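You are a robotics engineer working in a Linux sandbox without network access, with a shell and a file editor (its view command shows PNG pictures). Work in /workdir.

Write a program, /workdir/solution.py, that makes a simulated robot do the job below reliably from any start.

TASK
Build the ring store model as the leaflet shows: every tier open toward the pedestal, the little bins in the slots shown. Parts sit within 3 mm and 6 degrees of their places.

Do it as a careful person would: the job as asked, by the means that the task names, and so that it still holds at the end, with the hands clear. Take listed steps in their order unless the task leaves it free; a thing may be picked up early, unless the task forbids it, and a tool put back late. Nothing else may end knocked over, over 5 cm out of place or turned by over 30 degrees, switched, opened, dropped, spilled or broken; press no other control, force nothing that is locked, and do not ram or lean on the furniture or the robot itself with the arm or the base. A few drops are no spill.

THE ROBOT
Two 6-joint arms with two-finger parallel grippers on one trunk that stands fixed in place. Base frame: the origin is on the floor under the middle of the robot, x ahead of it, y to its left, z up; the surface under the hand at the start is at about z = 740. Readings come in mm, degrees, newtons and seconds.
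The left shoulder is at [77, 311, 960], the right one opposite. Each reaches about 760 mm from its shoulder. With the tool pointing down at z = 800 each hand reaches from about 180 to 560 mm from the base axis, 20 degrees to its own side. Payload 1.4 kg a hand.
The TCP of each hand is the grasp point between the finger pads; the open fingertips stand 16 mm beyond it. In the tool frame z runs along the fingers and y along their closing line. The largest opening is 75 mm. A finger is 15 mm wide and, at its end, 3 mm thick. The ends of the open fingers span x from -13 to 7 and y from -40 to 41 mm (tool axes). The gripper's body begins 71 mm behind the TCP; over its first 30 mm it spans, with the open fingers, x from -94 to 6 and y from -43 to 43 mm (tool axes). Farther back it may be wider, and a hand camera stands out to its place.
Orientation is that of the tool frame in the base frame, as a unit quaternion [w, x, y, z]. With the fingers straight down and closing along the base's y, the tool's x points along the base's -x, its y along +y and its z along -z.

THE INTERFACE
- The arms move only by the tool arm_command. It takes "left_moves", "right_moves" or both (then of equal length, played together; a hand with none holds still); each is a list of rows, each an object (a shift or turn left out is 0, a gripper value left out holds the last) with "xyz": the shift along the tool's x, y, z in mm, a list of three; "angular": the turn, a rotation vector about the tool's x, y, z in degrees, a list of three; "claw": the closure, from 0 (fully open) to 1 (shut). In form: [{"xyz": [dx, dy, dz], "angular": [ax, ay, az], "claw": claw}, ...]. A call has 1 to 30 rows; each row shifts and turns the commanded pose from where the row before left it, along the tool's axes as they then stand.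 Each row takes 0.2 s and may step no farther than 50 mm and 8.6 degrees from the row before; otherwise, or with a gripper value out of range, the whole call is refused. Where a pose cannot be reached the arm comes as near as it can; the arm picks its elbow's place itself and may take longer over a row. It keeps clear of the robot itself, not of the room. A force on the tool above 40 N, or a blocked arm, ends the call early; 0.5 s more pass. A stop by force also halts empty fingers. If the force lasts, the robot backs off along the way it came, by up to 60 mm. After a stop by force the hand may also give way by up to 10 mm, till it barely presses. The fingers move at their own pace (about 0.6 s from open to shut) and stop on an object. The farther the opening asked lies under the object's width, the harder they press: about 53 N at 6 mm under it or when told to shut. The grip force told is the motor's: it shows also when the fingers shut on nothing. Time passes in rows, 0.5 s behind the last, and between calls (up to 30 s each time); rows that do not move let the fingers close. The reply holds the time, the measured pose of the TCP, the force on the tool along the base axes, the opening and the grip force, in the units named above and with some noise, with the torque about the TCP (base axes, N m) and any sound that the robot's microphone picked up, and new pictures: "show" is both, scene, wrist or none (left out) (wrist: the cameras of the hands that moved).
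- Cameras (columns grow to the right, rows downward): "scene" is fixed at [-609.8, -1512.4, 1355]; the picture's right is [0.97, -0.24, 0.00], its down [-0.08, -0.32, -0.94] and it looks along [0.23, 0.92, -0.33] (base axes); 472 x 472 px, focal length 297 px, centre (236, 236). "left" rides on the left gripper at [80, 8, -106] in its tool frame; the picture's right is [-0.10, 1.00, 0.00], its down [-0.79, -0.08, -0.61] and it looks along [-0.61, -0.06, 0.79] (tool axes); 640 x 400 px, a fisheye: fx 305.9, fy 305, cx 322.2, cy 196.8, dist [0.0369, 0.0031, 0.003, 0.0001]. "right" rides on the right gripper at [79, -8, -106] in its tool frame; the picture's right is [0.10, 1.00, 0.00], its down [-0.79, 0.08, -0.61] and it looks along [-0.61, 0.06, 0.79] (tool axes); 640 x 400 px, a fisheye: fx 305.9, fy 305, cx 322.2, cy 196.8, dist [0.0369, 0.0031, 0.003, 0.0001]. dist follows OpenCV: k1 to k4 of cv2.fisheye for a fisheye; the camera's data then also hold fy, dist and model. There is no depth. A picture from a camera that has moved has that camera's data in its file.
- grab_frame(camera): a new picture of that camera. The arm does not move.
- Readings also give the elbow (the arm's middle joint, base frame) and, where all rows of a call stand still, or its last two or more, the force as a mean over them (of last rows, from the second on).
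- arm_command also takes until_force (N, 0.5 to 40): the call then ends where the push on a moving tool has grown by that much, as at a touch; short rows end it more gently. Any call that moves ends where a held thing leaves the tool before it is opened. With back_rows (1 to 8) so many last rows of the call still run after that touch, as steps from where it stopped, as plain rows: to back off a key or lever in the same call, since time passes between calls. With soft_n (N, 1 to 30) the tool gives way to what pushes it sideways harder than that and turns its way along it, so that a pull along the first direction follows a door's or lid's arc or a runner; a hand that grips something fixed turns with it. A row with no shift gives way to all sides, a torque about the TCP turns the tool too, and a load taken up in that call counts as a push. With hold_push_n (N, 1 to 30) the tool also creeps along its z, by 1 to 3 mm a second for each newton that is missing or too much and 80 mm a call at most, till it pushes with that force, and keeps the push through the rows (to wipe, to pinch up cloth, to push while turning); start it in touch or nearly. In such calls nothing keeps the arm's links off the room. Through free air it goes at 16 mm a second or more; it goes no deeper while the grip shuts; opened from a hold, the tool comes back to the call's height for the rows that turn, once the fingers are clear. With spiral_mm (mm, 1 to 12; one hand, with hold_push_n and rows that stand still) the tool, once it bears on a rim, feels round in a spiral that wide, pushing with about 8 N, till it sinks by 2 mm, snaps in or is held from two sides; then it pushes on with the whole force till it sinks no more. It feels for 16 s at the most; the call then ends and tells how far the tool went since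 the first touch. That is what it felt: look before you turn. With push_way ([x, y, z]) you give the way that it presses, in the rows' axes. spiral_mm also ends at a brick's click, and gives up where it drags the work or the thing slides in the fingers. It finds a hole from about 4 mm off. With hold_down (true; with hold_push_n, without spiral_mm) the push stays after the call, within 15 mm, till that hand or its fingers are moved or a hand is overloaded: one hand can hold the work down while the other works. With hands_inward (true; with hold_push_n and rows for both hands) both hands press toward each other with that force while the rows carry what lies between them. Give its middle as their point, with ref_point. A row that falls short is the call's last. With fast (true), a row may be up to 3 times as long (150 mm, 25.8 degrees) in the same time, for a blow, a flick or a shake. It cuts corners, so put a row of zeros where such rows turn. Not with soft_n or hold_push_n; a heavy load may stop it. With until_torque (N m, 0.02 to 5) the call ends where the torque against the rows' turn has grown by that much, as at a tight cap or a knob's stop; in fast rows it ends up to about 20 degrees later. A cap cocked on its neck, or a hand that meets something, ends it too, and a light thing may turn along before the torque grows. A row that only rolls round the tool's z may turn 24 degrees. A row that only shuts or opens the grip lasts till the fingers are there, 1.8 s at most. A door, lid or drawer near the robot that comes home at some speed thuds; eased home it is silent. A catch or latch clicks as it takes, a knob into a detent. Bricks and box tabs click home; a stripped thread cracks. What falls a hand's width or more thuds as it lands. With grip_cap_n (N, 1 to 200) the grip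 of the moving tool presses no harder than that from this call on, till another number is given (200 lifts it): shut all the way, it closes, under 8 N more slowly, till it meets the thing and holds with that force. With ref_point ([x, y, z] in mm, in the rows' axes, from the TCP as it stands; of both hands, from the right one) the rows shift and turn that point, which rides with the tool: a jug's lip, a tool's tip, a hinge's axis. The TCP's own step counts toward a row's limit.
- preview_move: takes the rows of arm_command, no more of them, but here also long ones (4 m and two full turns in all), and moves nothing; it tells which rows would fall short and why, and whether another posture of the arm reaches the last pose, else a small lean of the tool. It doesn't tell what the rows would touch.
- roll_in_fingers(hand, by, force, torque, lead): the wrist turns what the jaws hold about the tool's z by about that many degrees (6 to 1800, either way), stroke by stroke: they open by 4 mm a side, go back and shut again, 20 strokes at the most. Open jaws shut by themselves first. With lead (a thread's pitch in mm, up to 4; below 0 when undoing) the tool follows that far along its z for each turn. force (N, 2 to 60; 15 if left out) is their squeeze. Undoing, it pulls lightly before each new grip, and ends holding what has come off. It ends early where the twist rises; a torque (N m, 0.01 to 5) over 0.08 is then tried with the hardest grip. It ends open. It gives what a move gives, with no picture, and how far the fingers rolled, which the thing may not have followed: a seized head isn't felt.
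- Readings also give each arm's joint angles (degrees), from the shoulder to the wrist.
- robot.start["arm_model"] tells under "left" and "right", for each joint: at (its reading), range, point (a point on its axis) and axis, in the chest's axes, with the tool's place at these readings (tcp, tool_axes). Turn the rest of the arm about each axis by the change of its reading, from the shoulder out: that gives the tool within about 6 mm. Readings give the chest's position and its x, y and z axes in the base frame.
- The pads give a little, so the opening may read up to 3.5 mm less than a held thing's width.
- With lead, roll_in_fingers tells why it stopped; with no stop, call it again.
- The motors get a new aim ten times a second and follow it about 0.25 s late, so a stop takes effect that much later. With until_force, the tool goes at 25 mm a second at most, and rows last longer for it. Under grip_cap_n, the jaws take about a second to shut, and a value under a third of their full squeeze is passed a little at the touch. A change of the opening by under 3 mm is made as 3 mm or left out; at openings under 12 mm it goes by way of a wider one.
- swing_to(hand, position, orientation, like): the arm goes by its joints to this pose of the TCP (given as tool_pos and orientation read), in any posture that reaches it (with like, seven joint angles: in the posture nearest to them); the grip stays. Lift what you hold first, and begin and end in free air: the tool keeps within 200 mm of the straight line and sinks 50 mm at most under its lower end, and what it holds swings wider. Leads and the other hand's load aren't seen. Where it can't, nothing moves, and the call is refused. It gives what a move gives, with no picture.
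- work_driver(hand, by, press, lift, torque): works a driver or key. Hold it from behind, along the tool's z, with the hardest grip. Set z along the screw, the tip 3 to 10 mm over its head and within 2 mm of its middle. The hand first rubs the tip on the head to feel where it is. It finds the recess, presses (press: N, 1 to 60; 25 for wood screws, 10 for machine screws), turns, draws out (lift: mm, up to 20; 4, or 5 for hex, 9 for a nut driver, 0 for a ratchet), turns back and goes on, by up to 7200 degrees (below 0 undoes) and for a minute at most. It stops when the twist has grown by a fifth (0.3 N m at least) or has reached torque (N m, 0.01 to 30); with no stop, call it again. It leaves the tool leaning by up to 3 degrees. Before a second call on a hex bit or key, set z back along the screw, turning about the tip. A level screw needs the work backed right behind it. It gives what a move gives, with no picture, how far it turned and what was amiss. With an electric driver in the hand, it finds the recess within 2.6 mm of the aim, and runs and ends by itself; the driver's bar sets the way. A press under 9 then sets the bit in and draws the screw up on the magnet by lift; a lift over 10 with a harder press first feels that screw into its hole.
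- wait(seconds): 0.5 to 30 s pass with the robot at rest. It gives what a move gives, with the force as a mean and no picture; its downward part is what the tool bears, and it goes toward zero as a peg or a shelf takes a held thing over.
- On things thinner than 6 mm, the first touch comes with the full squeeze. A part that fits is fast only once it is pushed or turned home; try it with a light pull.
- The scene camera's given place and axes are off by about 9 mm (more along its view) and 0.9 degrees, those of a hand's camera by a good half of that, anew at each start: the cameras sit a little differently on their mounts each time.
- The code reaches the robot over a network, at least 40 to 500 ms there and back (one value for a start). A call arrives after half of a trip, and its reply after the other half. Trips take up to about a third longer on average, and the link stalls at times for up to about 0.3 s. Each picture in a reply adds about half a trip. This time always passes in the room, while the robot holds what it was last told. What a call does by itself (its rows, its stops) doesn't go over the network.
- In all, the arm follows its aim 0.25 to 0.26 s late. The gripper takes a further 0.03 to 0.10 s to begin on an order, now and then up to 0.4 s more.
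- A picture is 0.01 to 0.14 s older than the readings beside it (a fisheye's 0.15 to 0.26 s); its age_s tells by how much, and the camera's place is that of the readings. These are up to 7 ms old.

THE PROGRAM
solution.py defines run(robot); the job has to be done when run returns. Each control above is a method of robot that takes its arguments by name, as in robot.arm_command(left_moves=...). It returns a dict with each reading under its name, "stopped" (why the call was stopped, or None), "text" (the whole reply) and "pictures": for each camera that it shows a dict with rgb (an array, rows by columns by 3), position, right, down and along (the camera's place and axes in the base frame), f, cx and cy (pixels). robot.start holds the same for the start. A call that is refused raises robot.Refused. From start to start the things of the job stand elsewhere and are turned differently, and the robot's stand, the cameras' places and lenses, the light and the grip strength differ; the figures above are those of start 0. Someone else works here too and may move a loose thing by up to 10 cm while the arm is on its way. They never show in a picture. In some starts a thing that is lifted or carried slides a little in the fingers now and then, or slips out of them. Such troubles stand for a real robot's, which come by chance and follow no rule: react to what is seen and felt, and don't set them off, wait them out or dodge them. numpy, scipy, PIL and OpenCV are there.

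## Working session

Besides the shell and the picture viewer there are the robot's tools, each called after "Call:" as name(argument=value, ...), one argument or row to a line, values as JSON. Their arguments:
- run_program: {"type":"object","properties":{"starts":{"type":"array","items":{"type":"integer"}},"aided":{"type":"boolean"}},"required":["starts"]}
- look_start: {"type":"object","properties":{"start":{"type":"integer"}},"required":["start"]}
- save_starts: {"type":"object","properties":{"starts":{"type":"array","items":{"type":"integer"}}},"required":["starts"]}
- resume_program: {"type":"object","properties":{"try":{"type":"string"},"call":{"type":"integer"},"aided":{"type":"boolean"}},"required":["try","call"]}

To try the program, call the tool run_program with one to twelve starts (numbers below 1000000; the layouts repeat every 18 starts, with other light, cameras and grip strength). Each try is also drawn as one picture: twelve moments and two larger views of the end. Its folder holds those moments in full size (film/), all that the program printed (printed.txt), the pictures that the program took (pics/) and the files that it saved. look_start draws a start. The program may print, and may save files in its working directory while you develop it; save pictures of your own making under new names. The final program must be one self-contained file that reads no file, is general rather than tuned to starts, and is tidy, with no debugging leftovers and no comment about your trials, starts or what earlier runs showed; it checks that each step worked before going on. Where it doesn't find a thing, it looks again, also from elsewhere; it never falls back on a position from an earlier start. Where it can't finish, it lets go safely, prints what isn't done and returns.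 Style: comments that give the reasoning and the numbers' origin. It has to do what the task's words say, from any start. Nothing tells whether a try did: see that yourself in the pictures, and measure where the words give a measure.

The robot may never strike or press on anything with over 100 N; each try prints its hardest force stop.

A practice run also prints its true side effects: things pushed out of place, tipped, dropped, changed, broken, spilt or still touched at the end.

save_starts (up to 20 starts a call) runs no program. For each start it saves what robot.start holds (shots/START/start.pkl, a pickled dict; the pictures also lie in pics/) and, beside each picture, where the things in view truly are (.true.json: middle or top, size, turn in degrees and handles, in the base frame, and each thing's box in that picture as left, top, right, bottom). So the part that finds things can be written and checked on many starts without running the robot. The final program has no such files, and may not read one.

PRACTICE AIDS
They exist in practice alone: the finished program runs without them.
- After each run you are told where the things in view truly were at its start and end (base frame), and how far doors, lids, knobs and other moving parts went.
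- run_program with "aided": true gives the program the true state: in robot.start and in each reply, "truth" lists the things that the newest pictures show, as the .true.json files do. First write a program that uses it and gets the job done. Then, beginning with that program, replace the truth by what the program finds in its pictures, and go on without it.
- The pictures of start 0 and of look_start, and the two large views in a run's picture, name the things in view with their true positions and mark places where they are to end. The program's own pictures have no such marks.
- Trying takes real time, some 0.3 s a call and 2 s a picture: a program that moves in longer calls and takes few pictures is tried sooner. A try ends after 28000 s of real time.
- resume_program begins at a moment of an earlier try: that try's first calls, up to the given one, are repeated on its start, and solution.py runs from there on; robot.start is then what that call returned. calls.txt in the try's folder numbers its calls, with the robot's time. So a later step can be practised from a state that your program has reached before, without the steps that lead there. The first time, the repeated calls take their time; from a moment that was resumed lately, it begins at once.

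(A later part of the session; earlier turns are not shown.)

Call:
run_program(
  starts=[74,75,76,77,78,79],
  aided=true,
)

```text
start 74: the program ran to its end; ended at 1269 s after 306 calls; force stops 0; side effects: none; picture: runs/056_start74/film.png
truly, at the start (base frame, mm): model base middle [417.0, -162.0, 751.0], turned -179.0 degrees; rack tier middle [228.0, -253.0, 762.0], turned 0.0 degrees; rack tier middle [293.0, 33.0, 762.0], turned -84.0 degrees; rack tier middle [280.0, 345.0, 762.0], turned -128.0 degrees; model bin middle [233.0, -382.0, 755.0], turned 29.0 degrees; model bin middle [510.0, -329.0, 755.0], turned -142.0 degrees; rack tier middle [500.0, 43.0, 762.0], turned -151.0 degrees; rack tier middle [315.0, 151.0, 762.0], turned -102.0 degrees; rack tier middle [304.0, 240.0, 762.0], turned 8.0 degrees; model bin middle [380.0, -632.0, 755.0], turned -157.0 degrees; model bin middle [275.0, -628.0, 755.0], turned -80.0 degrees; rack tier middle [385.0, 19.0, 762.0], turned 15.0 degrees; rack tier middle [434.0, 143.0, 762.0], turned -96.0 degrees; rack tier middle [449.0, 255.0, 762.0], turned 68.0 degrees; model bin middle [512.0, -511.0, 755.0], turned -73.0 degrees; model bin middle [466.0, -604.0, 755.0], turned -128.0 degrees
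truly, at the end (base frame, mm): model base middle [417.0, -162.0, 751.0], turned -179.0 degrees; rack tier middle [418.0, -231.0, 776.0], turned -179.0 degrees; rack tier middle [293.0, 32.0, 762.0], turned -83.0 degrees; rack tier middle [484.0, -37.0, 772.0], turned 86.0 degrees; model bin middle [358.0, -662.0, 756.0], turned 115.0 degrees; model bin middle [553.0, -394.0, 755.0], turned -36.0 degrees; rack tier middle [242.0, 67.0, 770.0], turned -35.0 degrees; rack tier middle [337.0, -207.0, 776.0], turned 146.0 degrees; rack tier middle [540.0, 235.0, 768.0], turned 80.0 degrees; model bin middle [417.0, -160.0, 769.0], turned 21.0 degrees; model bin middle [284.0, -626.0, 755.0], turned -77.0 degrees; rack tier middle [498.0, -204.0, 776.0], turned -144.0 degrees; rack tier middle [434.0, 144.0, 762.0], turned -97.0 degrees; rack tier middle [389.0, 124.0, 764.0], turned 88.0 degrees; model bin middle [237.0, -254.0, 766.0], turned -42.0 degrees; model bin middle [466.0, -604.0, 755.0], turned -128.0 degrees
Setback: the bin has slipped out of the fingers.
calls 306 MB 370 real 510 missing ['bin 1 of the left tower', 'bin 1 of the right tower', 'tier 2 of the left tower']

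start 75: the program ran to its end; ended at 845 s after 211 calls; force stops 0; side effects: none; picture: runs/056_start75/film.png
truly, at the start (base frame, mm): model base middle [445.0, -10.0, 751.0], turned -90.0 degrees; rack tier middle [274.0, 192.0, 762.0], turned -3.0 degrees; rack tier middle [277.0, 62.0, 762.0], turned -81.0 degrees; rack tier middle [289.0, 434.0, 762.0], turned 105.0 degrees; model bin middle [275.0, -49.0, 755.0], turned 60.0 degrees; model bin middle [598.0, -246.0, 755.0], turned -18.0 degrees; rack tier middle [305.0, 305.0, 762.0], turned 178.0 degrees; rack tier middle [365.0, 198.0, 762.0], turned 144.0 degrees; rack tier middle [372.0, 407.0, 762.0], turned -5.0 degrees; model bin middle [295.0, -347.0, 755.0], turned 83.0 degrees; model bin middle [441.0, -361.0, 755.0], turned 70.0 degrees; rack tier middle [685.0, 313.0, 762.0], turned 143.0 degrees; rack tier middle [467.0, 280.0, 762.0], turned 65.0 degrees; rack tier middle [471.0, 431.0, 762.0], turned 53.0 degrees; model bin middle [365.0, -230.0, 755.0], turned 61.0 degrees; model bin middle [595.0, -163.0, 755.0], turned -166.0 degrees
truly, at the end (base frame, mm): model base middle [445.0, -10.0, 751.0], turned -90.0 degrees; rack tier middle [569.0, 233.0, 774.0], turned 166.0 degrees; rack tier middle [277.0, 62.0, 762.0], turned -81.0 degrees; rack tier middle [289.0, 434.0, 762.0], turned 105.0 degrees; model bin middle [348.0, 2.0, 769.0], turned -33.0 degrees; rack tier middle [305.0, 305.0, 762.0], turned 178.0 degrees; model bin middle [296.0, -353.0, 755.0], turned 84.0 degrees; model bin middle [574.0, -102.0, 756.0], turned 0.0 degrees; rack tier middle [651.0, 314.0, 769.0], turned -62.0 degrees; rack tier middle [392.0, 313.0, 762.0], turned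 72.0 degrees; rack tier middle [475.0, 428.0, 762.0], turned 44.0 degrees; model bin middle [588.0, -558.0, 755.0], turned -164.0 degrees; model bin middle [595.0, -165.0, 755.0], turned -168.0 degrees; model bin middle [526.0, -372.0, 755.0], turned -74.0 degrees; curved tie beam middle [578.0, 265.0, 749.0], turned -90.0 degrees; model pedestal middle [424.0, -152.0, 783.0], turned -12.0 degrees
Setback: the right arm fell short: a pose was out of reach.
Setback: the tier has slipped out of the fingers.
calls 211 MB 351 real 405 missing ['tier 1 of the left tower', 'tier 1 of the middle tower', 'tier 1 of the right tower']

start 76: the program ran to its end; ended at 989 s after 228 calls; force stops 0; side effects: none; picture: runs/056_start76/film.png
truly, at the start (base frame, mm): model base middle [441.0, -156.0, 751.0], turned -94.0 degrees; rack tier middle [231.0, -78.0, 762.0], turned 35.0 degrees; rack tier middle [242.0, 159.0, 762.0], turned -133.0 degrees; rack tier middle [228.0, 55.0, 762.0], turned 129.0 degrees; model bin middle [190.0, -680.0, 755.0], turned 5.0 degrees; model bin middle [285.0, -473.0, 755.0], turned 140.0 degrees; rack tier middle [362.0, 54.0, 762.0], turned -80.0 degrees; rack tier middle [247.0, 267.0, 762.0], turned 53.0 degrees; rack tier middle [344.0, 264.0, 762.0], turned 103.0 degrees; model bin middle [253.0, -565.0, 755.0], turned 130.0 degrees; model bin middle [371.0, -539.0, 755.0], turned -22.0 degrees; rack tier middle [348.0, 170.0, 762.0], turned -147.0 degrees; rack tier middle [429.0, 137.0, 762.0], turned -87.0 degrees; rack tier middle [656.0, 127.0, 762.0], turned -47.0 degrees; model bin middle [386.0, -368.0, 755.0], turned -46.0 degrees; model bin middle [463.0, -397.0, 755.0], turned 93.0 degrees
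truly, at the end (base frame, mm): model base middle [441.0, -156.0, 751.0], turned -94.0 degrees; rack tier middle [231.0, -79.0, 762.0], turned 35.0 degrees; rack tier middle [267.0, 27.0, 768.0], turned -70.0 degrees; rack tier middle [216.0, -5.0, 762.0], turned 131.0 degrees; model bin middle [577.0, -84.0, 762.0], turned 149.0 degrees; model bin middle [323.0, -557.0, 755.0], turned 16.0 degrees; rack tier middle [361.0, 55.0, 762.0], turned -78.0 degrees; rack tier middle [245.0, 267.0, 762.0], turned 49.0 degrees; rack tier middle [344.0, 264.0, 762.0], turned 103.0 degrees; model bin middle [250.0, -564.0, 755.0], turned 132.0 degrees; model bin middle [375.0, -536.0, 755.0], turned -18.0 degrees; rack tier middle [249.0, 201.0, 761.0], turned 162.0 degrees; rack tier middle [429.0, 137.0, 762.0], turned -87.0 degrees; rack tier middle [536.0, 140.0, 780.0], turned 37.0 degrees; model bin middle [466.0, 11.0, 755.0], turned 89.0 degrees; model bin middle [467.0, -290.0, 780.0], turned 11.0 degrees
calls 228 MB 350 real 400 missing ['tier 1 of the left tower', 'tier 1 of the middle tower', 'tier 1 of the right tower']

start 77: the program ran to its end; ended at 656 s after 157 calls; force stops 0; side effects: rm bin02 on the floor; picture: runs/056_start77/film.png
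truly, at the start (base frame, mm): model base middle [404.0, -174.0, 751.0], turned -89.0 degrees; rack tier middle [226.0, -79.0, 762.0], turned -83.0 degrees; rack tier middle [237.0, 39.0, 762.0], turned 128.0 degrees; rack tier middle [230.0, 217.0, 762.0], turned -102.0 degrees; model bin middle [234.0, -166.0, 755.0], turned -79.0 degrees; model bin middle [267.0, -397.0, 755.0], turned -17.0 degrees; rack tier middle [417.0, 42.0, 762.0], turned 84.0 degrees; rack tier middle [329.0, 70.0, 762.0], turned -84.0 degrees; rack tier middle [342.0, 175.0, 762.0], turned 115.0 degrees; model bin middle [277.0, -514.0, 755.0], turned -102.0 degrees; model bin middle [564.0, -554.0, 755.0], turned -134.0 degrees; rack tier middle [351.0, 276.0, 762.0], turned -128.0 degrees; rack tier middle [433.0, 169.0, 762.0], turned -75.0 degrees; rack tier middle [578.0, 296.0, 762.0], turned 21.0 degrees; model bin middle [393.0, -463.0, 755.0], turned 32.0 degrees; model bin middle [439.0, -357.0, 755.0], turned -75.0 degrees
truly, at the end (base frame, mm): model base middle [404.0, -174.0, 751.0], turned -89.0 degrees; rack tier middle [223.0, -83.0, 762.0], turned -79.0 degrees; rack tier middle [235.0, 40.0, 762.0], turned 129.0 degrees; rack tier middle [230.0, 216.0, 762.0], turned -101.0 degrees; model bin middle [234.0, -166.0, 755.0], turned -79.0 degrees; model bin middle [55.0, -269.0, 15.0], turned 70.0 degrees; rack tier middle [417.0, 42.0, 762.0], turned 84.0 degrees; rack tier middle [296.0, -25.0, 768.0], turned -151.0 degrees; rack tier middle [349.0, 141.0, 762.0], turned 9.0 degrees; model bin middle [277.0, -514.0, 755.0], turned -102.0 degrees; model bin middle [564.0, -554.0, 755.0], turned -134.0 degrees; rack tier middle [399.0, 136.0, 765.0], turned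 -91.0 degrees; rack tier middle [436.0, 171.0, 762.0], turned -67.0 degrees; rack tier middle [299.0, -422.0, 764.0], turned 91.0 degrees; model bin middle [313.0, -69.0, 769.0], turned -40.0 degrees; model bin middle [509.0, -388.0, 755.0], turned -75.0 degrees
EXC Refused('it found no way there; nothing moved')
calls 157 MB 350 real 319 missing ['tier 1 of the left tower', 'tier 1 of the middle tower', 'tier 1 of the right tower']

start 78: the program ran to its end; ended at 1139 s after 323 calls; force stops 0; side effects: rm bin21 on the floor; picture: runs/056_start78/film.png
truly, at the start (base frame, mm): model base middle [473.0, -31.0, 751.0], turned -77.0 degrees; rack tier middle [288.0, -72.0, 762.0], turned 90.0 degrees; rack tier middle [277.0, 126.0, 762.0], turned -136.0 degrees; rack tier middle [290.0, 251.0, 762.0], turned -140.0 degrees; model bin middle [278.0, -175.0, 755.0], turned -120.0 degrees; model bin middle [382.0, -253.0, 755.0], turned -1.0 degrees; rack tier middle [382.0, 191.0, 762.0], turned -95.0 degrees; rack tier middle [487.0, 208.0, 762.0], turned -57.0 degrees; rack tier middle [366.0, 380.0, 762.0], turned -176.0 degrees; model bin middle [302.0, -375.0, 755.0], turned -77.0 degrees; model bin middle [508.0, -410.0, 755.0], turned 118.0 degrees; rack tier middle [423.0, 513.0, 762.0], turned -107.0 degrees; rack tier middle [700.0, 281.0, 762.0], turned -114.0 degrees; rack tier middle [489.0, 359.0, 762.0], turned 145.0 degrees; model bin middle [369.0, -447.0, 755.0], turned 81.0 degrees; model bin middle [630.0, -329.0, 755.0], turned 160.0 degrees
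truly, at the end (base frame, mm): model base middle [473.0, -31.0, 751.0], turned -77.0 degrees; rack tier middle [288.0, -72.0, 762.0], turned 90.0 degrees; rack tier middle [540.0, -15.0, 815.0], turned -77.0 degrees; rack tier middle [623.0, 273.0, 774.0], turned 141.0 degrees; model bin middle [272.0, -572.0, 755.0], turned -149.0 degrees; model bin middle [495.0, 56.0, 772.0], turned -41.0 degrees; rack tier middle [497.0, 58.0, 776.0], turned -42.0 degrees; rack tier middle [534.0, -100.0, 776.0], turned -112.0 degrees; rack tier middle [497.0, 58.0, 815.0], turned -42.0 degrees; model bin middle [302.0, -375.0, 755.0], turned -77.0 degrees; model bin middle [530.0, -98.0, 772.0], turned 68.0 degrees; rack tier middle [540.0, -15.0, 776.0], turned -77.0 degrees; rack tier middle [534.0, -100.0, 815.0], turned -112.0 degrees; rack tier middle [331.0, 24.0, 771.0], turned 8.0 degrees; model bin middle [369.0, -447.0, 755.0], turned 81.0 degrees; model bin middle [561.0, -524.0, 766.0], turned -99.0 degrees
Setback: the right arm fell short: a pose was out of reach.
calls 323 MB 367 real 524 missing ['bin 2 of the middle tower', 'bin 2 of the right tower', 'tier 3 of the left tower']

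start 79: the program ran to its end; ended at 1035 s after 268 calls; force stops 0; side effects: none; picture: runs/056_start79/film.png
truly, at the start (base frame, mm): model base middle [395.0, -10.0, 751.0], turned -90.0 degrees; rack tier middle [224.0, 210.0, 762.0], turned -11.0 degrees; rack tier middle [326.0, 386.0, 762.0], turned -170.0 degrees; rack tier middle [225.0, 357.0, 762.0], turned -85.0 degrees; model bin middle [572.0, -305.0, 755.0], turned 162.0 degrees; model bin middle [294.0, -347.0, 755.0], turned 143.0 degrees; rack tier middle [324.0, 205.0, 762.0], turned -18.0 degrees; rack tier middle [229.0, 52.0, 762.0], turned -12.0 degrees; rack tier middle [314.0, 531.0, 762.0], turned -139.0 degrees; model bin middle [231.0, -49.0, 755.0], turned -64.0 degrees; model bin middle [377.0, -531.0, 755.0], turned -140.0 degrees; rack tier middle [438.0, 278.0, 762.0], turned 0.0 degrees; rack tier middle [511.0, 469.0, 762.0], turned -70.0 degrees; rack tier middle [419.0, 407.0, 762.0], turned 142.0 degrees; model bin middle [298.0, -425.0, 755.0], turned 88.0 degrees; model bin middle [221.0, -218.0, 755.0], turned -77.0 degrees
truly, at the end (base frame, mm): model base middle [395.0, -10.0, 751.0], turned -90.0 degrees; rack tier middle [606.0, 283.0, 768.0], turned -105.0 degrees; rack tier middle [263.0, 1.0, 771.0], turned 23.0 degrees; rack tier middle [225.0, 357.0, 762.0], turned -85.0 degrees; model bin middle [549.0, -257.0, 755.0], turned -28.0 degrees; model bin middle [294.0, -347.0, 755.0], turned 143.0 degrees; rack tier middle [438.0, 71.0, 776.0], turned -55.0 degrees; rack tier middle [229.0, 52.0, 762.0], turned -12.0 degrees; rack tier middle [438.0, -91.0, 776.0], turned -124.0 degrees; model bin middle [231.0, -50.0,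 755.0], turned -66.0 degrees; model bin middle [377.0, -531.0, 755.0], turned -140.0 degrees; rack tier middle [404.0, 156.0, 770.0], turned -10.0 degrees; rack tier middle [464.0, -10.0, 776.0], turned -89.0 degrees; rack tier middle [332.0, 265.0, 762.0], turned -57.0 degrees; model bin middle [297.0, -427.0, 755.0], turned 96.0 degrees; model bin middle [221.0, -218.0, 755.0], turned -77.0 degrees
calls 268 MB 368 real 443 missing ['bin 1 of the left tower', 'bin 1 of the right tower', 'tier 2 of the left tower']
```

```bash
cd /workdir; for s in 74 75 76 77 78 79; do echo "-- $s"; grep -E "^DROP|setback" runs/056_start$s/log.txt | cut -c1-170; done; grep -B2 -A3 "out of reach" runs/056_start7[578]/log.txt | cut -c1-250 | head -30; grep -A14 Traceback runs/056_start77/log.txt | cut -c1-150 | grep File
```

```text
-- 74
DROP 0 tier on tier [265.  48. 824.] [242.  67. 740.] [([418.0, -231.0, 776.0], 0), ([293.0, 32.0, 762.0], 0), ([242.0, 67.0, 770.0], 90), ([337.0, -207.0, 776.0], 0), ([
DROP 1 pedestal on figure [ 382. -415.  898.] [ 381.69 -414.73  740.  ] []
DROP 2 tier edge [465. -58. 814.] [484. -37. 740.] [([418.0, -231.0, 776.0], 0), ([293.0, 32.0, 762.0], 0), ([484.0, -37.0, 772.0], 23), ([242.0, 67.0, 770.0], 90), ([337
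setback the right arm fell short: stopped in row 4 (right hand): the held thing left the tool; the commanded pose is now the measured one
DROP 3 tier on tier [403. 130. 838.] [389. 124. 740.] [([418.0, -231.0, 776.0], 0), ([293.0, 32.0, 762.0], 0), ([484.0, -37.0, 772.0], 23), ([242.0, 67.0, 770.0], 90), ([
DROP 4 bin edge [ 272. -251.  803.] [ 237. -254.  740.] [([233.0, -382.0, 755.0], 0), ([510.0, -329.0, 755.0], 0), ([380.0, -632.0, 755.0], 0), ([286.0, -630.0, 755.0], 0
DROP 5 bin edge [ 446. -270.  821.] [ 553. -394.  740.] [([233.0, -382.0, 755.0], 0), ([553.0, -394.0, 755.0], 0), ([380.0, -632.0, 755.0], 0), ([286.0, -630.0, 755.0], 0
DROP 6 bin plate [ 405. -171.  834.] [ 417. -160.  740.] [([233.0, -382.0, 755.0], 0), ([553.0, -394.0, 755.0], 0), ([417.0, -160.0, 769.0], 0), ([286.0, -630.0, 755.0], 
DROP 7 tier on beam [605. 246. 799.] [540. 235. 740.] [([418.0, -231.0, 776.0], 0), ([293.0, 32.0, 762.0], 0), ([484.0, -37.0, 772.0], 23), ([242.0, 67.0, 770.0], 90), ([
DROP 8 bin on bin [ 266. -641.  822.] [ 284. -626.  740.] [([358.0, -662.0, 756.0], 86), ([553.0, -394.0, 755.0], 0), ([417.0, -160.0, 769.0], 0), ([284.0, -626.0, 755.0]
-- 75
setback a tier is not where it was
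DROP 0 tier on tier [375. 450. 851.] [371. 407. 740.] [([289.0, 434.0, 762.0], 0), ([448.0, 543.0, 762.0], 180), ([371.0, 407.0, 762.0], 0), ([685.0, 313.0, 762.0], 0), (
DROP 1 bin on bin [ 580. -133.  824.] [ 574. -102.  740.] [([598.0, -246.0, 755.0], 0), ([295.0, -347.0, 755.0], 0), ([574.0, -102.0, 756.0], 86), ([365.0, -230.0, 755.0]
DROP 2 bin on bin [ 300. -342.  845.] [ 296. -353.  740.] [([24.0, -226.0, 62.0], 86), ([598.0, -246.0, 755.0], 0), ([296.0, -353.0, 755.0], 0), ([574.0, -102.0, 756.0], 
setback the left arm fell short: stopped in row 6 (left hand): the held thing left the tool; the commanded pose is now the measured one
DROP 3 bin edge [347.   3. 798.] [348.   2. 740.] [([348.0, 2.0, 769.0], 0), ([296.0, -353.0, 755.0], 0), ([574.0, -102.0, 756.0], 86), ([365.0, -230.0, 755.0], 0), ([595
DROP 4 figure on sign [ 519. -262.  840.] [ 518.51 -261.8   740.  ] []
DROP 5 bin on bin [ 556. -398.  815.] [ 526. -372.  740.] [([348.0, 2.0, 769.0], 0), ([296.0, -353.0, 755.0], 0), ([574.0, -102.0, 756.0], 86), ([588.0, -558.0, 755.0], 1
DROP 6 pedestal edge [ 424. -139.  808.] [ 424.42 -139.23  740.  ] []
DROP 7 tier on beam [568. 281. 826.] [569. 233. 740.] [([569.0, 233.0, 774.0], 90), ([448.0, 543.0, 762.0], 180), ([651.0, 314.0, 769.0], 90), ([392.0, 313.0, 762.0], 0),
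-- 76
DROP 0 sign on pedestal [ 278. -164.  839.] [ 278.45 -164.25  740.  ] []
DROP 1 bin edge [413. -21. 810.] [466.  11. 740.] [([190.0, -680.0, 755.0], 0), ([285.0, -473.0, 755.0], 0), ([253.0, -565.0, 755.0], 0), ([371.0, -539.0, 755.0], 0), ([4
setback a tier is not where it was
DROP 2 tier on tier [221.  46. 825.] [267.  27. 740.] [([267.0, 27.0, 768.0], 90), ([216.0, -5.0, 762.0], 0), ([361.0, 55.0, 762.0], 0), ([247.0, 267.0, 762.0], 0), ([344
DROP 3 tier on tier [326. 254. 840.] [344. 264. 740.] [([267.0, 27.0, 768.0], 90), ([216.0, -5.0, 762.0], 0), ([361.0, 55.0, 762.0], 0), ([245.0, 267.0, 762.0], 0), ([344
DROP 4 bin on bin [ 358. -545.  808.] [ 375. -536.  740.] [([190.0, -680.0, 755.0], 0), ([323.0, -557.0, 755.0], 0), ([250.0, -564.0, 755.0], 0), ([375.0, -536.0, 755.0],
DROP 5 tier on beam [549. 126. 823.] [536. 140. 740.] [([267.0, 27.0, 768.0], 90), ([216.0, -5.0, 762.0], 0), ([361.0, 55.0, 762.0], 0), ([245.0, 267.0, 762.0], 0), ([344
DROP 6 bin plate [ 437. -258.  817.] [ 467. -290.  740.] [([190.0, -680.0, 755.0], 0), ([323.0, -557.0, 755.0], 0), ([250.0, -564.0, 755.0], 0), ([375.0, -536.0, 755.0], 
DROP 7 bin edge [ 551. -107.  820.] [577. -84. 740.] [([577.0, -84.0, 762.0], 20), ([323.0, -557.0, 755.0], 0), ([250.0, -564.0, 755.0], 0), ([375.0, -536.0, 755.0], 0), 
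DROP 8 figure plate [ 413. -119.  804.] [ 413.18 -119.28  740.  ] []
-- 77
DROP 0 tier on tier [251.  24. 836.] [235.  40. 740.] [([223.0, -83.0, 762.0], 0), ([235.0, 40.0, 762.0], 0), ([230.0, 217.0, 762.0], 0), ([417.0, 42.0, 762.0], 0), ([296
DROP 1 tier on tier [267. 219. 822.] [230. 216. 740.] [([223.0, -83.0, 762.0], 0), ([235.0, 40.0, 762.0], 0), ([230.0, 216.0, 762.0], 0), ([417.0, 42.0, 762.0], 0), ([296
DROP 2 bin on tier [ 265. -104.  845.] [313. -69. 740.] [([313.0, -69.0, 769.0], 180)]
DROP 3 tier on tier [453. 149. 841.] [399. 136. 740.] [([223.0, -83.0, 762.0], 0), ([235.0, 40.0, 762.0], 0), ([230.0, 216.0, 762.0], 0), ([417.0, 42.0, 762.0], 0), ([296
setback a bin is not where it was
DROP 4 figure plate [ 477. -107.  814.] [ 477.35 -107.12  740.  ] []
-- 78
DROP 0 tier edge [340.  22. 810.] [331.  24. 740.] [([288.0, -72.0, 762.0], 0), ([290.0, 251.0, 762.0], 0), ([331.0, 24.0, 771.0], 21)]
DROP 1 bin on bin [ 267. -178.  828.] [ 302. -375.  740.] [([302.0, -375.0, 755.0], 0), ([353.0, -440.0, 16.0], 86)]
DROP 2 figure plate [ 450. -109.  808.] [ 449.96 -108.98  740.  ] []
DROP 3 tier on beam [601. 274. 815.] [623. 273. 740.] [([288.0, -72.0, 762.0], 0), ([623.0, 273.0, 774.0], 26), ([331.0, 24.0, 771.0], 21)]
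DROP 4 bin on sign [ 504. -518.  860.] [ 353. -440.  740.] [([302.0, -375.0, 755.0], 0), ([353.0, -440.0, 16.0], 86)]
DROP 5 bin on sign [ 527. -520.  858.] [ 353. -440.  740.] [([272.0, -572.0, 755.0], 180), ([302.0, -375.0, 755.0], 0), ([353.0, -440.0, 16.0], 86)]
setback the fingers do not get round the sign
-- 79
DROP 0 tier edge [287.   5. 828.] [263.   1. 740.] [([224.0, 210.0, 762.0], 0), ([263.0, 1.0, 771.0], 15), ([225.0, 357.0, 762.0], 0), ([438.0, 71.0, 776.0], 0), ([438.0,
DROP 1 bin on bin [ 251. -188.  812.] [ 251.36 -188.29  740.  ] []
DROP 2 pedestal on bin [ 310. -437.  825.] [ 309.9  -436.62  740.  ] []
DROP 3 tier edge [412. 136. 810.] [404. 156. 740.] [([224.0, 210.0, 762.0], 0), ([263.0, 1.0, 771.0], 15), ([225.0, 357.0, 762.0], 0), ([438.0, 71.0, 776.0], 0), ([404.0,
DROP 4 tier on beam [579. 290. 823.] [606. 283. 740.] [([606.0, 283.0, 768.0], 90), ([263.0, 1.0, 771.0], 15), ([225.0, 357.0, 762.0], 0), ([438.0, 71.0, 776.0], 0), ([40
DROP 5 tier on tier [246. 334. 840.] [225. 357. 740.] [([606.0, 283.0, 768.0], 90), ([263.0, 1.0, 771.0], 15), ([225.0, 357.0, 762.0], 0), ([438.0, 71.0, 776.0], 0), ([40
DROP 6 bin edge [ 467. -155.  821.] [ 549. -257.  740.] [([549.0, -257.0, 755.0], 0)]
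DROP 7 sign plate [ 418. -111.  826.] [ 417.54 -110.65  740.  ] []
runs/056_start75/log.txt-  grip 75 74.5 0.0
runs/056_start75/log.txt-    call 82 ['heard: thud']
runs/056_start75/log.txt:    call 86 ["right hand out of reach, approached as far as the arm can: row 18 (row 18: the arm would meet the robot's body; short by 2.0 mm and 8.0 degrees)"]
runs/056_start75/log.txt:!! Setback: the right arm fell short: a pose was out of reach.
runs/056_start75/log.txt-DROP 2 bin on bin [ 300. -342.  845.] [ 296. -353.  740.] [([24.0, -226.0, 62.0], 86), ([598.0, -246.0, 755.0], 0), ([296.0, -353.0, 755.0], 0), ([574.0, -102.0, 756.0], 86), ([365.0, -230.0, 755.0], 0), ([595.0, -165.0, 755.
runs/056_start75/log.txt-  sight 0.45 moved [-1.6  0.9  1.5  0.1]
runs/056_start75/log.txt-  sight 0.41 moved [-1.  -1.8  1.7 -0.3]
--
runs/056_start77/log.txt-  grip 75 75.0 0.0
runs/056_start77/log.txt-    call 150 ['heard: thud']
runs/056_start77/log.txt:    call 156 ["right hand out of reach, approached as far as the arm can: row 20 (row 20: the arm would meet the robot's body; short by 1.0 mm and 6.0 degrees)"]
runs/056_start77/log.txt-Traceback (most recent call last):
runs/056_start77/log.txt-  File "<string>", line 88, in dev_run
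runs/056_start77/log.txt-  File "solution.py", line 38, in drops
--
runs/056_start78/log.txt-  grip 75 74.9 0.0
runs/056_start78/log.txt-    call 213 ['heard: thud']
runs/056_start78/log.txt:    call 218 ["right hand out of reach, approached as far as the arm can: row 18 (row 18: the arm would meet the robot's body; short by 2.0 mm and 8.0 degrees)"]
runs/056_start78/log.txt:!! Setback: the right arm fell short: a pose was out of reach.
runs/056_start78/log.txt-DROP 1 bin on bin [ 267. -178.  828.] [ 302. -375.  740.] [([302.0, -375.0, 755.0], 0), ([353.0, -440.0, 16.0], 86)]
runs/056_start78/log.txt-  sight 0.61 moved [0.2 0.1 1.4 0.6]
runs/056_start78/log.txt-  sight 0.66 moved [ 0.1 -0.4 -0.4 -0.4]
  File "<string>", line 88, in dev_run
  File "solution.py", line 38, in drops
  File "solution.py", line 36, in views
  File "/workdir/src/60_task.py", line 231, in pictures_of
  File "/workdir/src/60_task.py", line 149, in travel
  File "/workdir/src/60_task.py", line 158, in go
```

```bash
cd /workdir; wc -l src/*.py; cat src/10_geom.py src/20_models.py
```

```text
   216 src/10_geom.py
   170 src/20_models.py
   185 src/30_vision.py
   282 src/40_arm.py
   327 src/50_find.py
   413 src/55_plan.py
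   540 src/60_task.py
  2133 total
"""Builds the ring store model as its leaflet shows.

The arms are soft and their readings are some millimetres and degrees off, while the parts' pegs
allow about one millimetre. So everything rests on the hand cameras:

1. Both hands look over the table. Edge models of the parts are fitted to the pictures, which gives
   the parts' places, the arms' errors and, from the sticker on the base, the slots that get a bin.
2. For each of the leaflet's steps, a planner picks the part, arm and grasp that leave the most room.
   A part that cannot go straight to its place is first set down where it can be taken better.
3. A part only goes down when one picture shows it in line with the model. It is looked at again
   before and after it is let go, and set in anew if it does not sit.
4. A part that has been moved or has slipped out is searched for, and stood up if it has fallen.
"""

from collections import namedtuple
from contextlib import contextmanager
from copy import copy
from functools import lru_cache
from itertools import product

import cv2
import numpy as np
from scipy.optimize import least_squares
from scipy.spatial import ConvexHull
from scipy.spatial.transform import Rotation

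# ---------------------------------------------------------------------------
# Poses (4 x 4 matrices; mm and degrees throughout)
# ---------------------------------------------------------------------------

RAD = np.pi / 180


def rot(axis, angle):
    """Pose that turns about the x, y or z axis (0, 1, 2); for several angles, a stack of poses."""
    c, s = np.cos(angle * RAD), np.sin(angle * RAD)
    i, j = (axis + 1) % 3, (axis + 2) % 3
    T = np.zeros(np.shape(angle) + (4, 4))
    T[..., axis, axis] = T[..., 3, 3] = 1
    T[..., i, i], T[..., i, j], T[..., j, i], T[..., j, j] = c, -s, s, c
    return T


def shift(x, y, z):
    T = np.eye(4)
    T[:3, 3] = x, y, z
    return T


def raised(T, height):
    return shift(0, 0, height) @ T


def upright(x, y, z, yaw):
    return shift(x, y, z) @ rot(2, yaw)


def from_vector(v):
    """Pose from a shift (first three) and a rotation vector (last three)."""
    T = shift(*v[:3])
    T[:3, :3] = cv2.Rodrigues(np.asarray(v[3:], float) * RAD)[0]
    return T


def to_vector(T):
    return np.r_[T[:3, 3], Rotation.from_matrix(T[:3, :3]).as_rotvec(degrees=True)]


inverse = np.linalg.inv


def apply(T, points):
    if T.ndim > 2:
        return points @ T[..., :3, :3].swapaxes(-1, -2) + T[..., None, :3, 3]
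    return np.asarray(points) @ T[:3, :3].T + T[:3, 3]


def gap(a, b):
    return np.linalg.norm(a[:2, 3] - b[:2, 3])


def yaw_of(T):
    return np.arctan2(T[1, 0] - T[0, 1], T[0, 0] + T[1, 1]) / RAD


def levelled(T, z):
    return upright(*T[:2, 3], z, yaw_of(T))


def tilt_of(T):
    return np.arccos(np.clip(T[2, 2], -1, 1)) / RAD


def wrap(angle, period=360):
    return (angle + period / 2) % period - period / 2


def unit(v):
    return v / (np.linalg.norm(v, axis=-1, keepdims=True) + 1e-12)


# ---------------------------------------------------------------------------
# Shapes: unions of convex solids, each given by its corners
# ---------------------------------------------------------------------------

def box(x0, x1, y0, y1, z0, z1):
    return np.array([[x, y, z] for x in (x0, x1) for y in (y0, y1) for z in (z0, z1)], float)


def ring(radius, z, x=0.0, y=0.0, sides=16):
    a = (np.arange(sides) + 0.5) * 2 * np.pi / sides
    return np.stack([x + radius * np.cos(a), y + radius * np.sin(a), np.full(sides, float(z))], 1)


def cylinder(radius, z0, z1, x=0.0, y=0.0, sides=16):
    return np.vstack([ring(radius, z0, x, y, sides), ring(radius, z1, x, y, sides)])


STEP, ROUND, YELLOW, BLUE = range(4)


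class Shape:
    """Convex solids, with points sampled along the edges that a picture can show.

    An edge is a STEP in brightness, a ROUND side that shows only as an outline,
    the middle of a printed YELLOW line, or the outline of a BLUE thing.
    `prints` are (kind, from, to, normal) of lines drawn on a face.
    """

    def __init__(self, solids, prints=(), spacing=2.0, blue=False):
        self.solids = solids
        self.take_measure()
        planes, edges = [], []
        for corners in solids:
            hull = ConvexHull(corners)
            planes.append(np.unique(hull.equations.round(4), axis=0))
            normals = hull.equations[:, :3]
            for i, others in enumerate(hull.neighbors):
                for k, j in enumerate(others):
                    bend = normals[i] @ normals[j]
                    if i < j and bend < 0.999:
                        a, b = corners[np.delete(hull.simplices[i], k)]
                        kind = BLUE if blue else ROUND if bend > 0.68 else STEP
                        edges.append((kind, a, b, normals[i], normals[j]))
        self.planes = np.vstack(planes)
        ends = np.cumsum([0] + [len(p) for p in planes])
        self.faces = [slice(a, b) for a, b in zip(ends, ends[1:])]      # each solid's rows of the planes
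        edges += [(kind, np.array(a, float), np.array(b, float), n, n) for kind, a, b, n in prints]
        rows = []
        for kind, a, b, n1, n2 in edges:
            count = max(1, int(round(np.linalg.norm(b - a) / spacing)))
            for t in (np.arange(count) + 0.5) / count:
                rows.append(np.r_[a + t * (b - a), unit(b - a), n1, n2, kind])
        rows = np.array(rows)
        p, n1, n2 = rows[:, :3], rows[:, 6:9], rows[:, 9:12]
        # Where another solid continues a face, the edge between them does not show.
        bend = np.sum(n1 * n2, 1, keepdims=True)
        over1 = self.depth(p + 0.05 * n1 - 0.2 * unit(n2 - bend * n1)) < 0
        over2 = self.depth(p + 0.05 * n2 - 0.2 * unit(n1 - bend * n2)) < 0
        beyond = self.depth(p + 0.1 * (n1 + n2)) < 0
        crease = beyond & (over1 != over2)
        keep = crease | ~(over1 | over2 | beyond)
        n1[crease & over1] = n2[crease & over1]
        n2[crease & over2] = n1[crease & over2]
        self.points, self.tangents = p[keep], rows[keep, 3:6]
        self.normals1, self.normals2 = n1[keep], n2[keep]
        self.kinds = rows[keep, 12].astype(int)

    def placed(self, T):
        """The same shape in another frame."""
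        shape = copy(self)
        shape.solids = [apply(T, corners) for corners in self.solids]
        shape.planes, shape.points = self.planes @ inverse(T), apply(T, self.points)
        shape.tangents, shape.normals1, shape.normals2 = (
            v @ T[:3, :3].T for v in (self.tangents, self.normals1, self.normals2))
        shape.take_measure()
        return shape

    def take_measure(self):
        self.corners = np.vstack(self.solids)
        self.low, self.high = self.corners.min(0), self.corners.max(0)
        self.centre = (self.low + self.high) / 2
        self.radius = np.linalg.norm(self.corners - self.centre, axis=1).max()

    def depth(self, points):
        """How far points lie outside the shape (a lower bound); below 0 inside."""
        heights = self.planes[:, :3] @ points.T + self.planes[:, 3:]
        return np.min([heights[i].max(0) for i in self.faces], 0)

    def showing(self, eye):
        """Indices of the edge points that show from eye, and the way out of the shape at each."""
        view = unit(eye - self.points)
        facing1, facing2 = np.sum(view * self.normals1, 1), np.sum(view * self.normals2, 1)
        outline = (self.kinds == ROUND) | (self.kinds == BLUE)
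        i = np.flatnonzero(np.where(outline, facing1 * facing2 < 0, np.maximum(facing1, facing2) > 0.03))
        outward = unit(self.normals1[i] + self.normals2[i])
        lifted = self.points[i] + 0.25 * outward
        # A blue outline must not have more blue behind it either.
        keep = ~self.hides(eye, lifted + 80 * (self.kinds[i, None] == BLUE) * unit(lifted - eye))
        return i[keep], outward[keep]

    def hides(self, eye, points, margin=0.0):
        """Which points lie behind the shape (grown by margin) as seen from eye."""
        rays, middle = points - eye, self.centre - eye
        lengths, reach = np.einsum("ij,ij->i", rays, rays), rays @ middle
        along = (reach / lengths).clip(0, 1)
        near = middle @ middle - along * (2 * reach - along * lengths) < (self.radius + margin) ** 2
        hidden = np.zeros(len(points), bool)
        if near.any():
            slope = (self.planes[:, :3] @ rays[near].T).astype(np.float32)
            height = (self.planes[:, :3] @ eye + self.planes[:, 3] - margin).astype(np.float32)[:, None]
            slope[slope == 0] = 1e-9
            t = -height / slope
            enter, leave = np.where(slope < 0, t, 0), np.where(slope > 0, t, 1)
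            hidden[near] = np.any([enter[i].max(0, initial=0) < leave[i].min(0, initial=1) for i in self.faces], 0)
        return hidden


# ---------------------------------------------------------------------------
# The kit. All sizes were measured from close-up pictures of the parts.
# Each part's origin is the middle of its underside; +y is its back.
# ---------------------------------------------------------------------------

TABLE_Z, PLATE_Z = 740.0, 754.0     # the tops of the table and of the base plate, where the base has its origin
RING = shift(0, -72, 0)         # centre of the ring, where the pedestal stands
TOWER_ANGLES = (35, 0, -35)     # left, middle and right tower as seen from the pedestal
TOWER_RADIUS, BEAM_RADIUS = 147.1, 164.7
TIER_HEIGHT = 39.0
STUDS = [(x, y) for x in (-24.5, 24.5) for y in (-17.6, 17.6)]
BIN_IN_TIER = shift(0, -9.7, 2.5)    # as in the leaflet's view from above: flush with the rails' front
SIGN_PLACE = shift(91.65, -75.3, 0)
STICKER = (-127.5, -61.1, -100.2, -33.8)    # the BIN PLAN: left, right, bottom, top
STICKER_COLUMNS, STICKER_ROWS = (-113.5, -94.3, -75.1), (-89.0, -72.8, -56.5)
UP = np.array([0.0, 0.0, 1.0])


def tower_place(tower, level):
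    return RING @ rot(2, TOWER_ANGLES[tower]) @ shift(0, TOWER_RADIUS, level * TIER_HEIGHT)


Place = namedtuple("Place", "name kind pose")


def leaflet_steps(bin_plan):
    """The leaflet's steps in their order; each is a list of places on the base for one kind of part."""
    towers, steps = ("left", "middle", "right"), []
    for level in range(3):
        for kind, wanted, within in (("tier", [True] * 3, np.eye(4)), ("bin", bin_plan[level], BIN_IN_TIER)):
            steps.append([Place(f"{kind} {level + 1} of the {towers[t]} tower", kind, tower_place(t, level) @ within)
                          for t in range(3) if wanted[t]])
    rest = {"beam": RING @ shift(0, BEAM_RADIUS, 3 * TIER_HEIGHT), "sign": SIGN_PLACE, "pedestal": RING,
            "figure": raised(RING, 48.4)}
    return steps + [[Place(kind, kind, pose)] for kind, pose in rest.items()]


def loop(kind, corners, trim=0.0):
    """Printed lines round a polygon on a face that looks up."""
    pairs = zip(np.roll(corners, 1, axis=0), corners)
    return [(kind, a + trim * (b - a), b + trim * (a - b), UP) for a, b in pairs]


def base_shape():
    solids = [box(-140, 140, -110, 110, TABLE_Z - PLATE_Z, 0), apply(RING, cylinder(3, 0, 8, sides=12))]
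    solids += [apply(SIGN_PLACE, cylinder(2, 0, 4.5, x, sides=12)) for x in (-20, 20)]
    prints = loop(YELLOW, apply(RING, ring(25.2, 0, sides=48)))
    for tower in range(3):
        T = tower_place(tower, 0)
        solids += [apply(T, cylinder(2, 0, 4.5, x, y, 12)) for x, y in STUDS]
        footprint = [[-33.1, -39.7, 0], [33.1, -39.7, 0], [33.1, 26.5, 0], [-33.1, 26.5, 0]]
        prints += loop(YELLOW, apply(T, footprint), 0.05)
    x0, x1, y0, y1 = STICKER
    prints += loop(STEP, np.array([[x0, y0, 0.4], [x1, y0, 0.4], [x1, y1, 0.4], [x0, y1, 0.4]]))
    return Shape(solids, prints, 3.0)


def tier_shape():
    top = TIER_HEIGHT
    solids = [box(-20, 20, 18.2, 22.1, 15.8, 23.6), box(-20, 20, 18.1, 22.1, 0, 2.5)]
    for x, y in STUDS:
        solids.append(box(x - 4.5, x + 4.5, y - 4.5, y + 4.5, 0, top))
        solids.append(np.vstack([cylinder(2.05, top, top + 3.5, x, y, 10), ring(1.1, top + 5.1, x, y, 10)]))
    for side in (-1, 1):
        brace = [[24.5 + i * 1.2, y, z + k * 2.6] for i in (-1, 1) for k in (-1, 1)
                 for y, z in ((-13.1, 7.8), (13.1, 33.5))]
        for solid in (box(20.2, 28.8, -13.1, 13.1, top - 4.8, top), box(20.3, 28.7, -13.1, 13.1, 0, 4.2),
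                      np.array(brace), box(7.2, 20, -33.9, 18.1, 0, 2.5)):
            solids.append(solid * [side, 1, 1])
    return Shape(solids, spacing=1.8)


def bin_shape():
    def rounded(a, b, z):
        return [[i * x, k * y, z] for i in (-1, 1) for k in (-1, 1) for x, y in ((a, b - 2.3), (a - 2.3, b))]
    mouth = np.array([[-15.9, -25.3, 30.2], [15.9, -25.3, 30.2], [15.9, 25.3, 30.2], [-15.9, 25.3, 30.2]])
    return Shape([np.array(rounded(14.7, 24.2, 0) + rounded(18, 27.3, 28.3)),
                  np.array(rounded(18.6, 28, 28.3) + rounded(18.6, 28, 30.2))], loop(STEP, mouth, 0.06), 1.5, blue=True)


def on_beam(angle, points):
    """Points in the beam's frame, given from the middle of its piece at this angle round the ring."""
    return apply(shift(0, -BEAM_RADIUS, 0) @ rot(2, angle) @ shift(0, BEAM_RADIUS, 0), points)


def beam_shape():
    """Three straight pieces over the towers' backs, and two that join them."""
    ends = [on_beam(angle, [[x, y, z] for y in (-4.5, 4.5) for z in (0, 18)])
            for angle in TOWER_ANGLES for x in (-29.1, 29.1)]
    return Shape([np.vstack(pair) for pair in zip(ends, ends[1:])], spacing=2.5)


def sign_shape():
    stripe = [(STEP, [-29.8, side * 2.6, z], [29.8, side * 2.6, z], np.array([0.0, side, 0.0]))
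              for side in (-1, 1) for z in (9.6, 17.9)]
    return Shape([box(-30.1, 30.1, -9.1, 9.1, 0, 4.8), box(-30.1, 30.1, -2.6, 2.6, 4.8, 47.9)], stripe, 1.5)


def pedestal_shape():
    steps = ((20, 0, 2.5), (10.8, 2.5, 44.4), (15.6, 44.4, 48.4))
    return Shape([cylinder(*step, sides=24) for step in steps] + [cylinder(2.9, 48.4, 55, sides=12)])


def figure_shape():
    """The little model arm; it reaches out along +y."""
    def roller(radius, half_width, at):
        return cylinder(radius, -half_width, half_width, *at)[:, [2, 0, 1]]

    def link(half_width, half_depth, a, b):
        across = half_depth * unit(b - a)[::-1] * [-1, 1]
        return np.array([[x, *(e + k * across)] for x in (-half_width, half_width) for e in (a, b) for k in (-1, 1)])

    shoulder, elbow, wrist = np.array([[1.5, 26.6], [-12.2, 67.1], [24, 75.2]])
    return Shape([cylinder(15.2, 0, 6.3), cylinder(12.8, 6.3, 20.9), roller(8.9, 8, shoulder),
                  link(6.6, 5.7, shoulder, elbow), roller(7.9, 9, elbow), link(6.8, 3.2, elbow, wrist),
                  roller(5.4, 9, wrist), box(-7.5, 7.5, 19.2, 28.9, 60.4, 75)])


def leaflet_shape():
    """An A3 sheet that leans back by 30 degrees, away from the robot; its grid and dark panel show well."""
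    lean = rot(1, 30) @ rot(2, -90) @ rot(0, 90)
    lines = loop(STEP, np.array([[109, 13, 0], [198, 13, 0], [198, 82, 0], [109, 82, 0]]))
    lines += [(STEP, [x, 9, 0], [x, 274, 0], UP) for x in (-101, 0, 101)]
    lines += [(STEP, [-200, y, 0], [200, y, 0], UP) for y in (98, 186)]
    prints = [(kind, apply(lean, a), apply(lean, b), lean[:3, 2]) for kind, a, b, _ in lines]
    return Shape([apply(lean, box(-212, 212, 0, 301, -1, 0))], prints, 6.0)


SHAPES = {"leaflet": leaflet_shape(), "base": base_shape(), "tier": tier_shape(), "bin": bin_shape(),
          "beam": beam_shape(), "sign": sign_shape(), "pedestal": pedestal_shape(), "figure": figure_shape()}
SYMMETRY = {"bin": 180, "sign": 180, "pedestal": 1}       # turns that make no difference

# A part that falls may come to rest on another side; lying so, it counts as a kind of its own.
DOWN = {"on its left": (-1, 0, 0), "on its right": (1, 0, 0), "on its front": (0, -1, 0), "on its back": (0, 1, 0),
        "upside down": (0, 0, 1)}
FALLS = {"tier": list(DOWN), "bin": ["on its left", "on its back", "upside down"],
         "beam": ["on its front", "on its back", "upside down"], "sign": ["on its left", "on its back"],
         "pedestal": ["on its back"], "figure": list(DOWN)[:4]}
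Rest = namedtuple("Rest", "part pose")       # which part a kind is, and that part's pose in the kind's frame


def resting(shape, down):
    """The pose of a shape that lies on whichever face about this way down leaves its middle lowest."""
    faces = ConvexHull(shape.corners).equations
    faces = faces[faces[:, :3] @ down > 0.9]
    normal = faces[np.argmax(faces @ np.r_[shape.centre, 1]), :3]
    axis = np.cross(normal, -UP) + [1e-6, 0, 0]
    T = from_vector(np.r_[0, 0, 0, unit(axis) * np.arccos(-normal[2]) / RAD])
    lying = shape.placed(T)
    return shift(*-lying.centre[:2], -lying.low[2]) @ T


RESTS = {kind: Rest(kind, np.eye(4)) for kind in SHAPES}
RESTS.update({f"{part} {side}": Rest(part, resting(SHAPES[part], DOWN[side]))
              for part, sides in FALLS.items() for side in sides})
SHAPES = {kind: SHAPES[rest.part].placed(rest.pose) for kind, rest in RESTS.items()}
KINDS = {part: [kind for kind, rest in RESTS.items() if rest.part == part] for part, _ in RESTS.values()}

# A finger in the tool frame as its camera shows it, in cuts from the tip up: z, camera-side x, far x, thickness.
FINGER_CUTS = np.array([[16, 5, -7.2, 3.4], [-5, 5.7, -23.7, 6.3], [-30, 8.6, -39, 12.9], [-58, 11, -70, 22.6]])


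@lru_cache(maxsize=64)
def finger_shape(opening):
    cuts = [np.array([[near, 0, z], [near - 1, thick, z], [far, 0, z], [far, thick / 2, z]])
            for z, near, far, thick in FINGER_CUTS]
    return Shape([(np.vstack(pair) + [0, opening / 2, 0]) * [1, side, 1]
                  for side in (-1, 1) for pair in zip(cuts, cuts[1:])], spacing=1.5)
```

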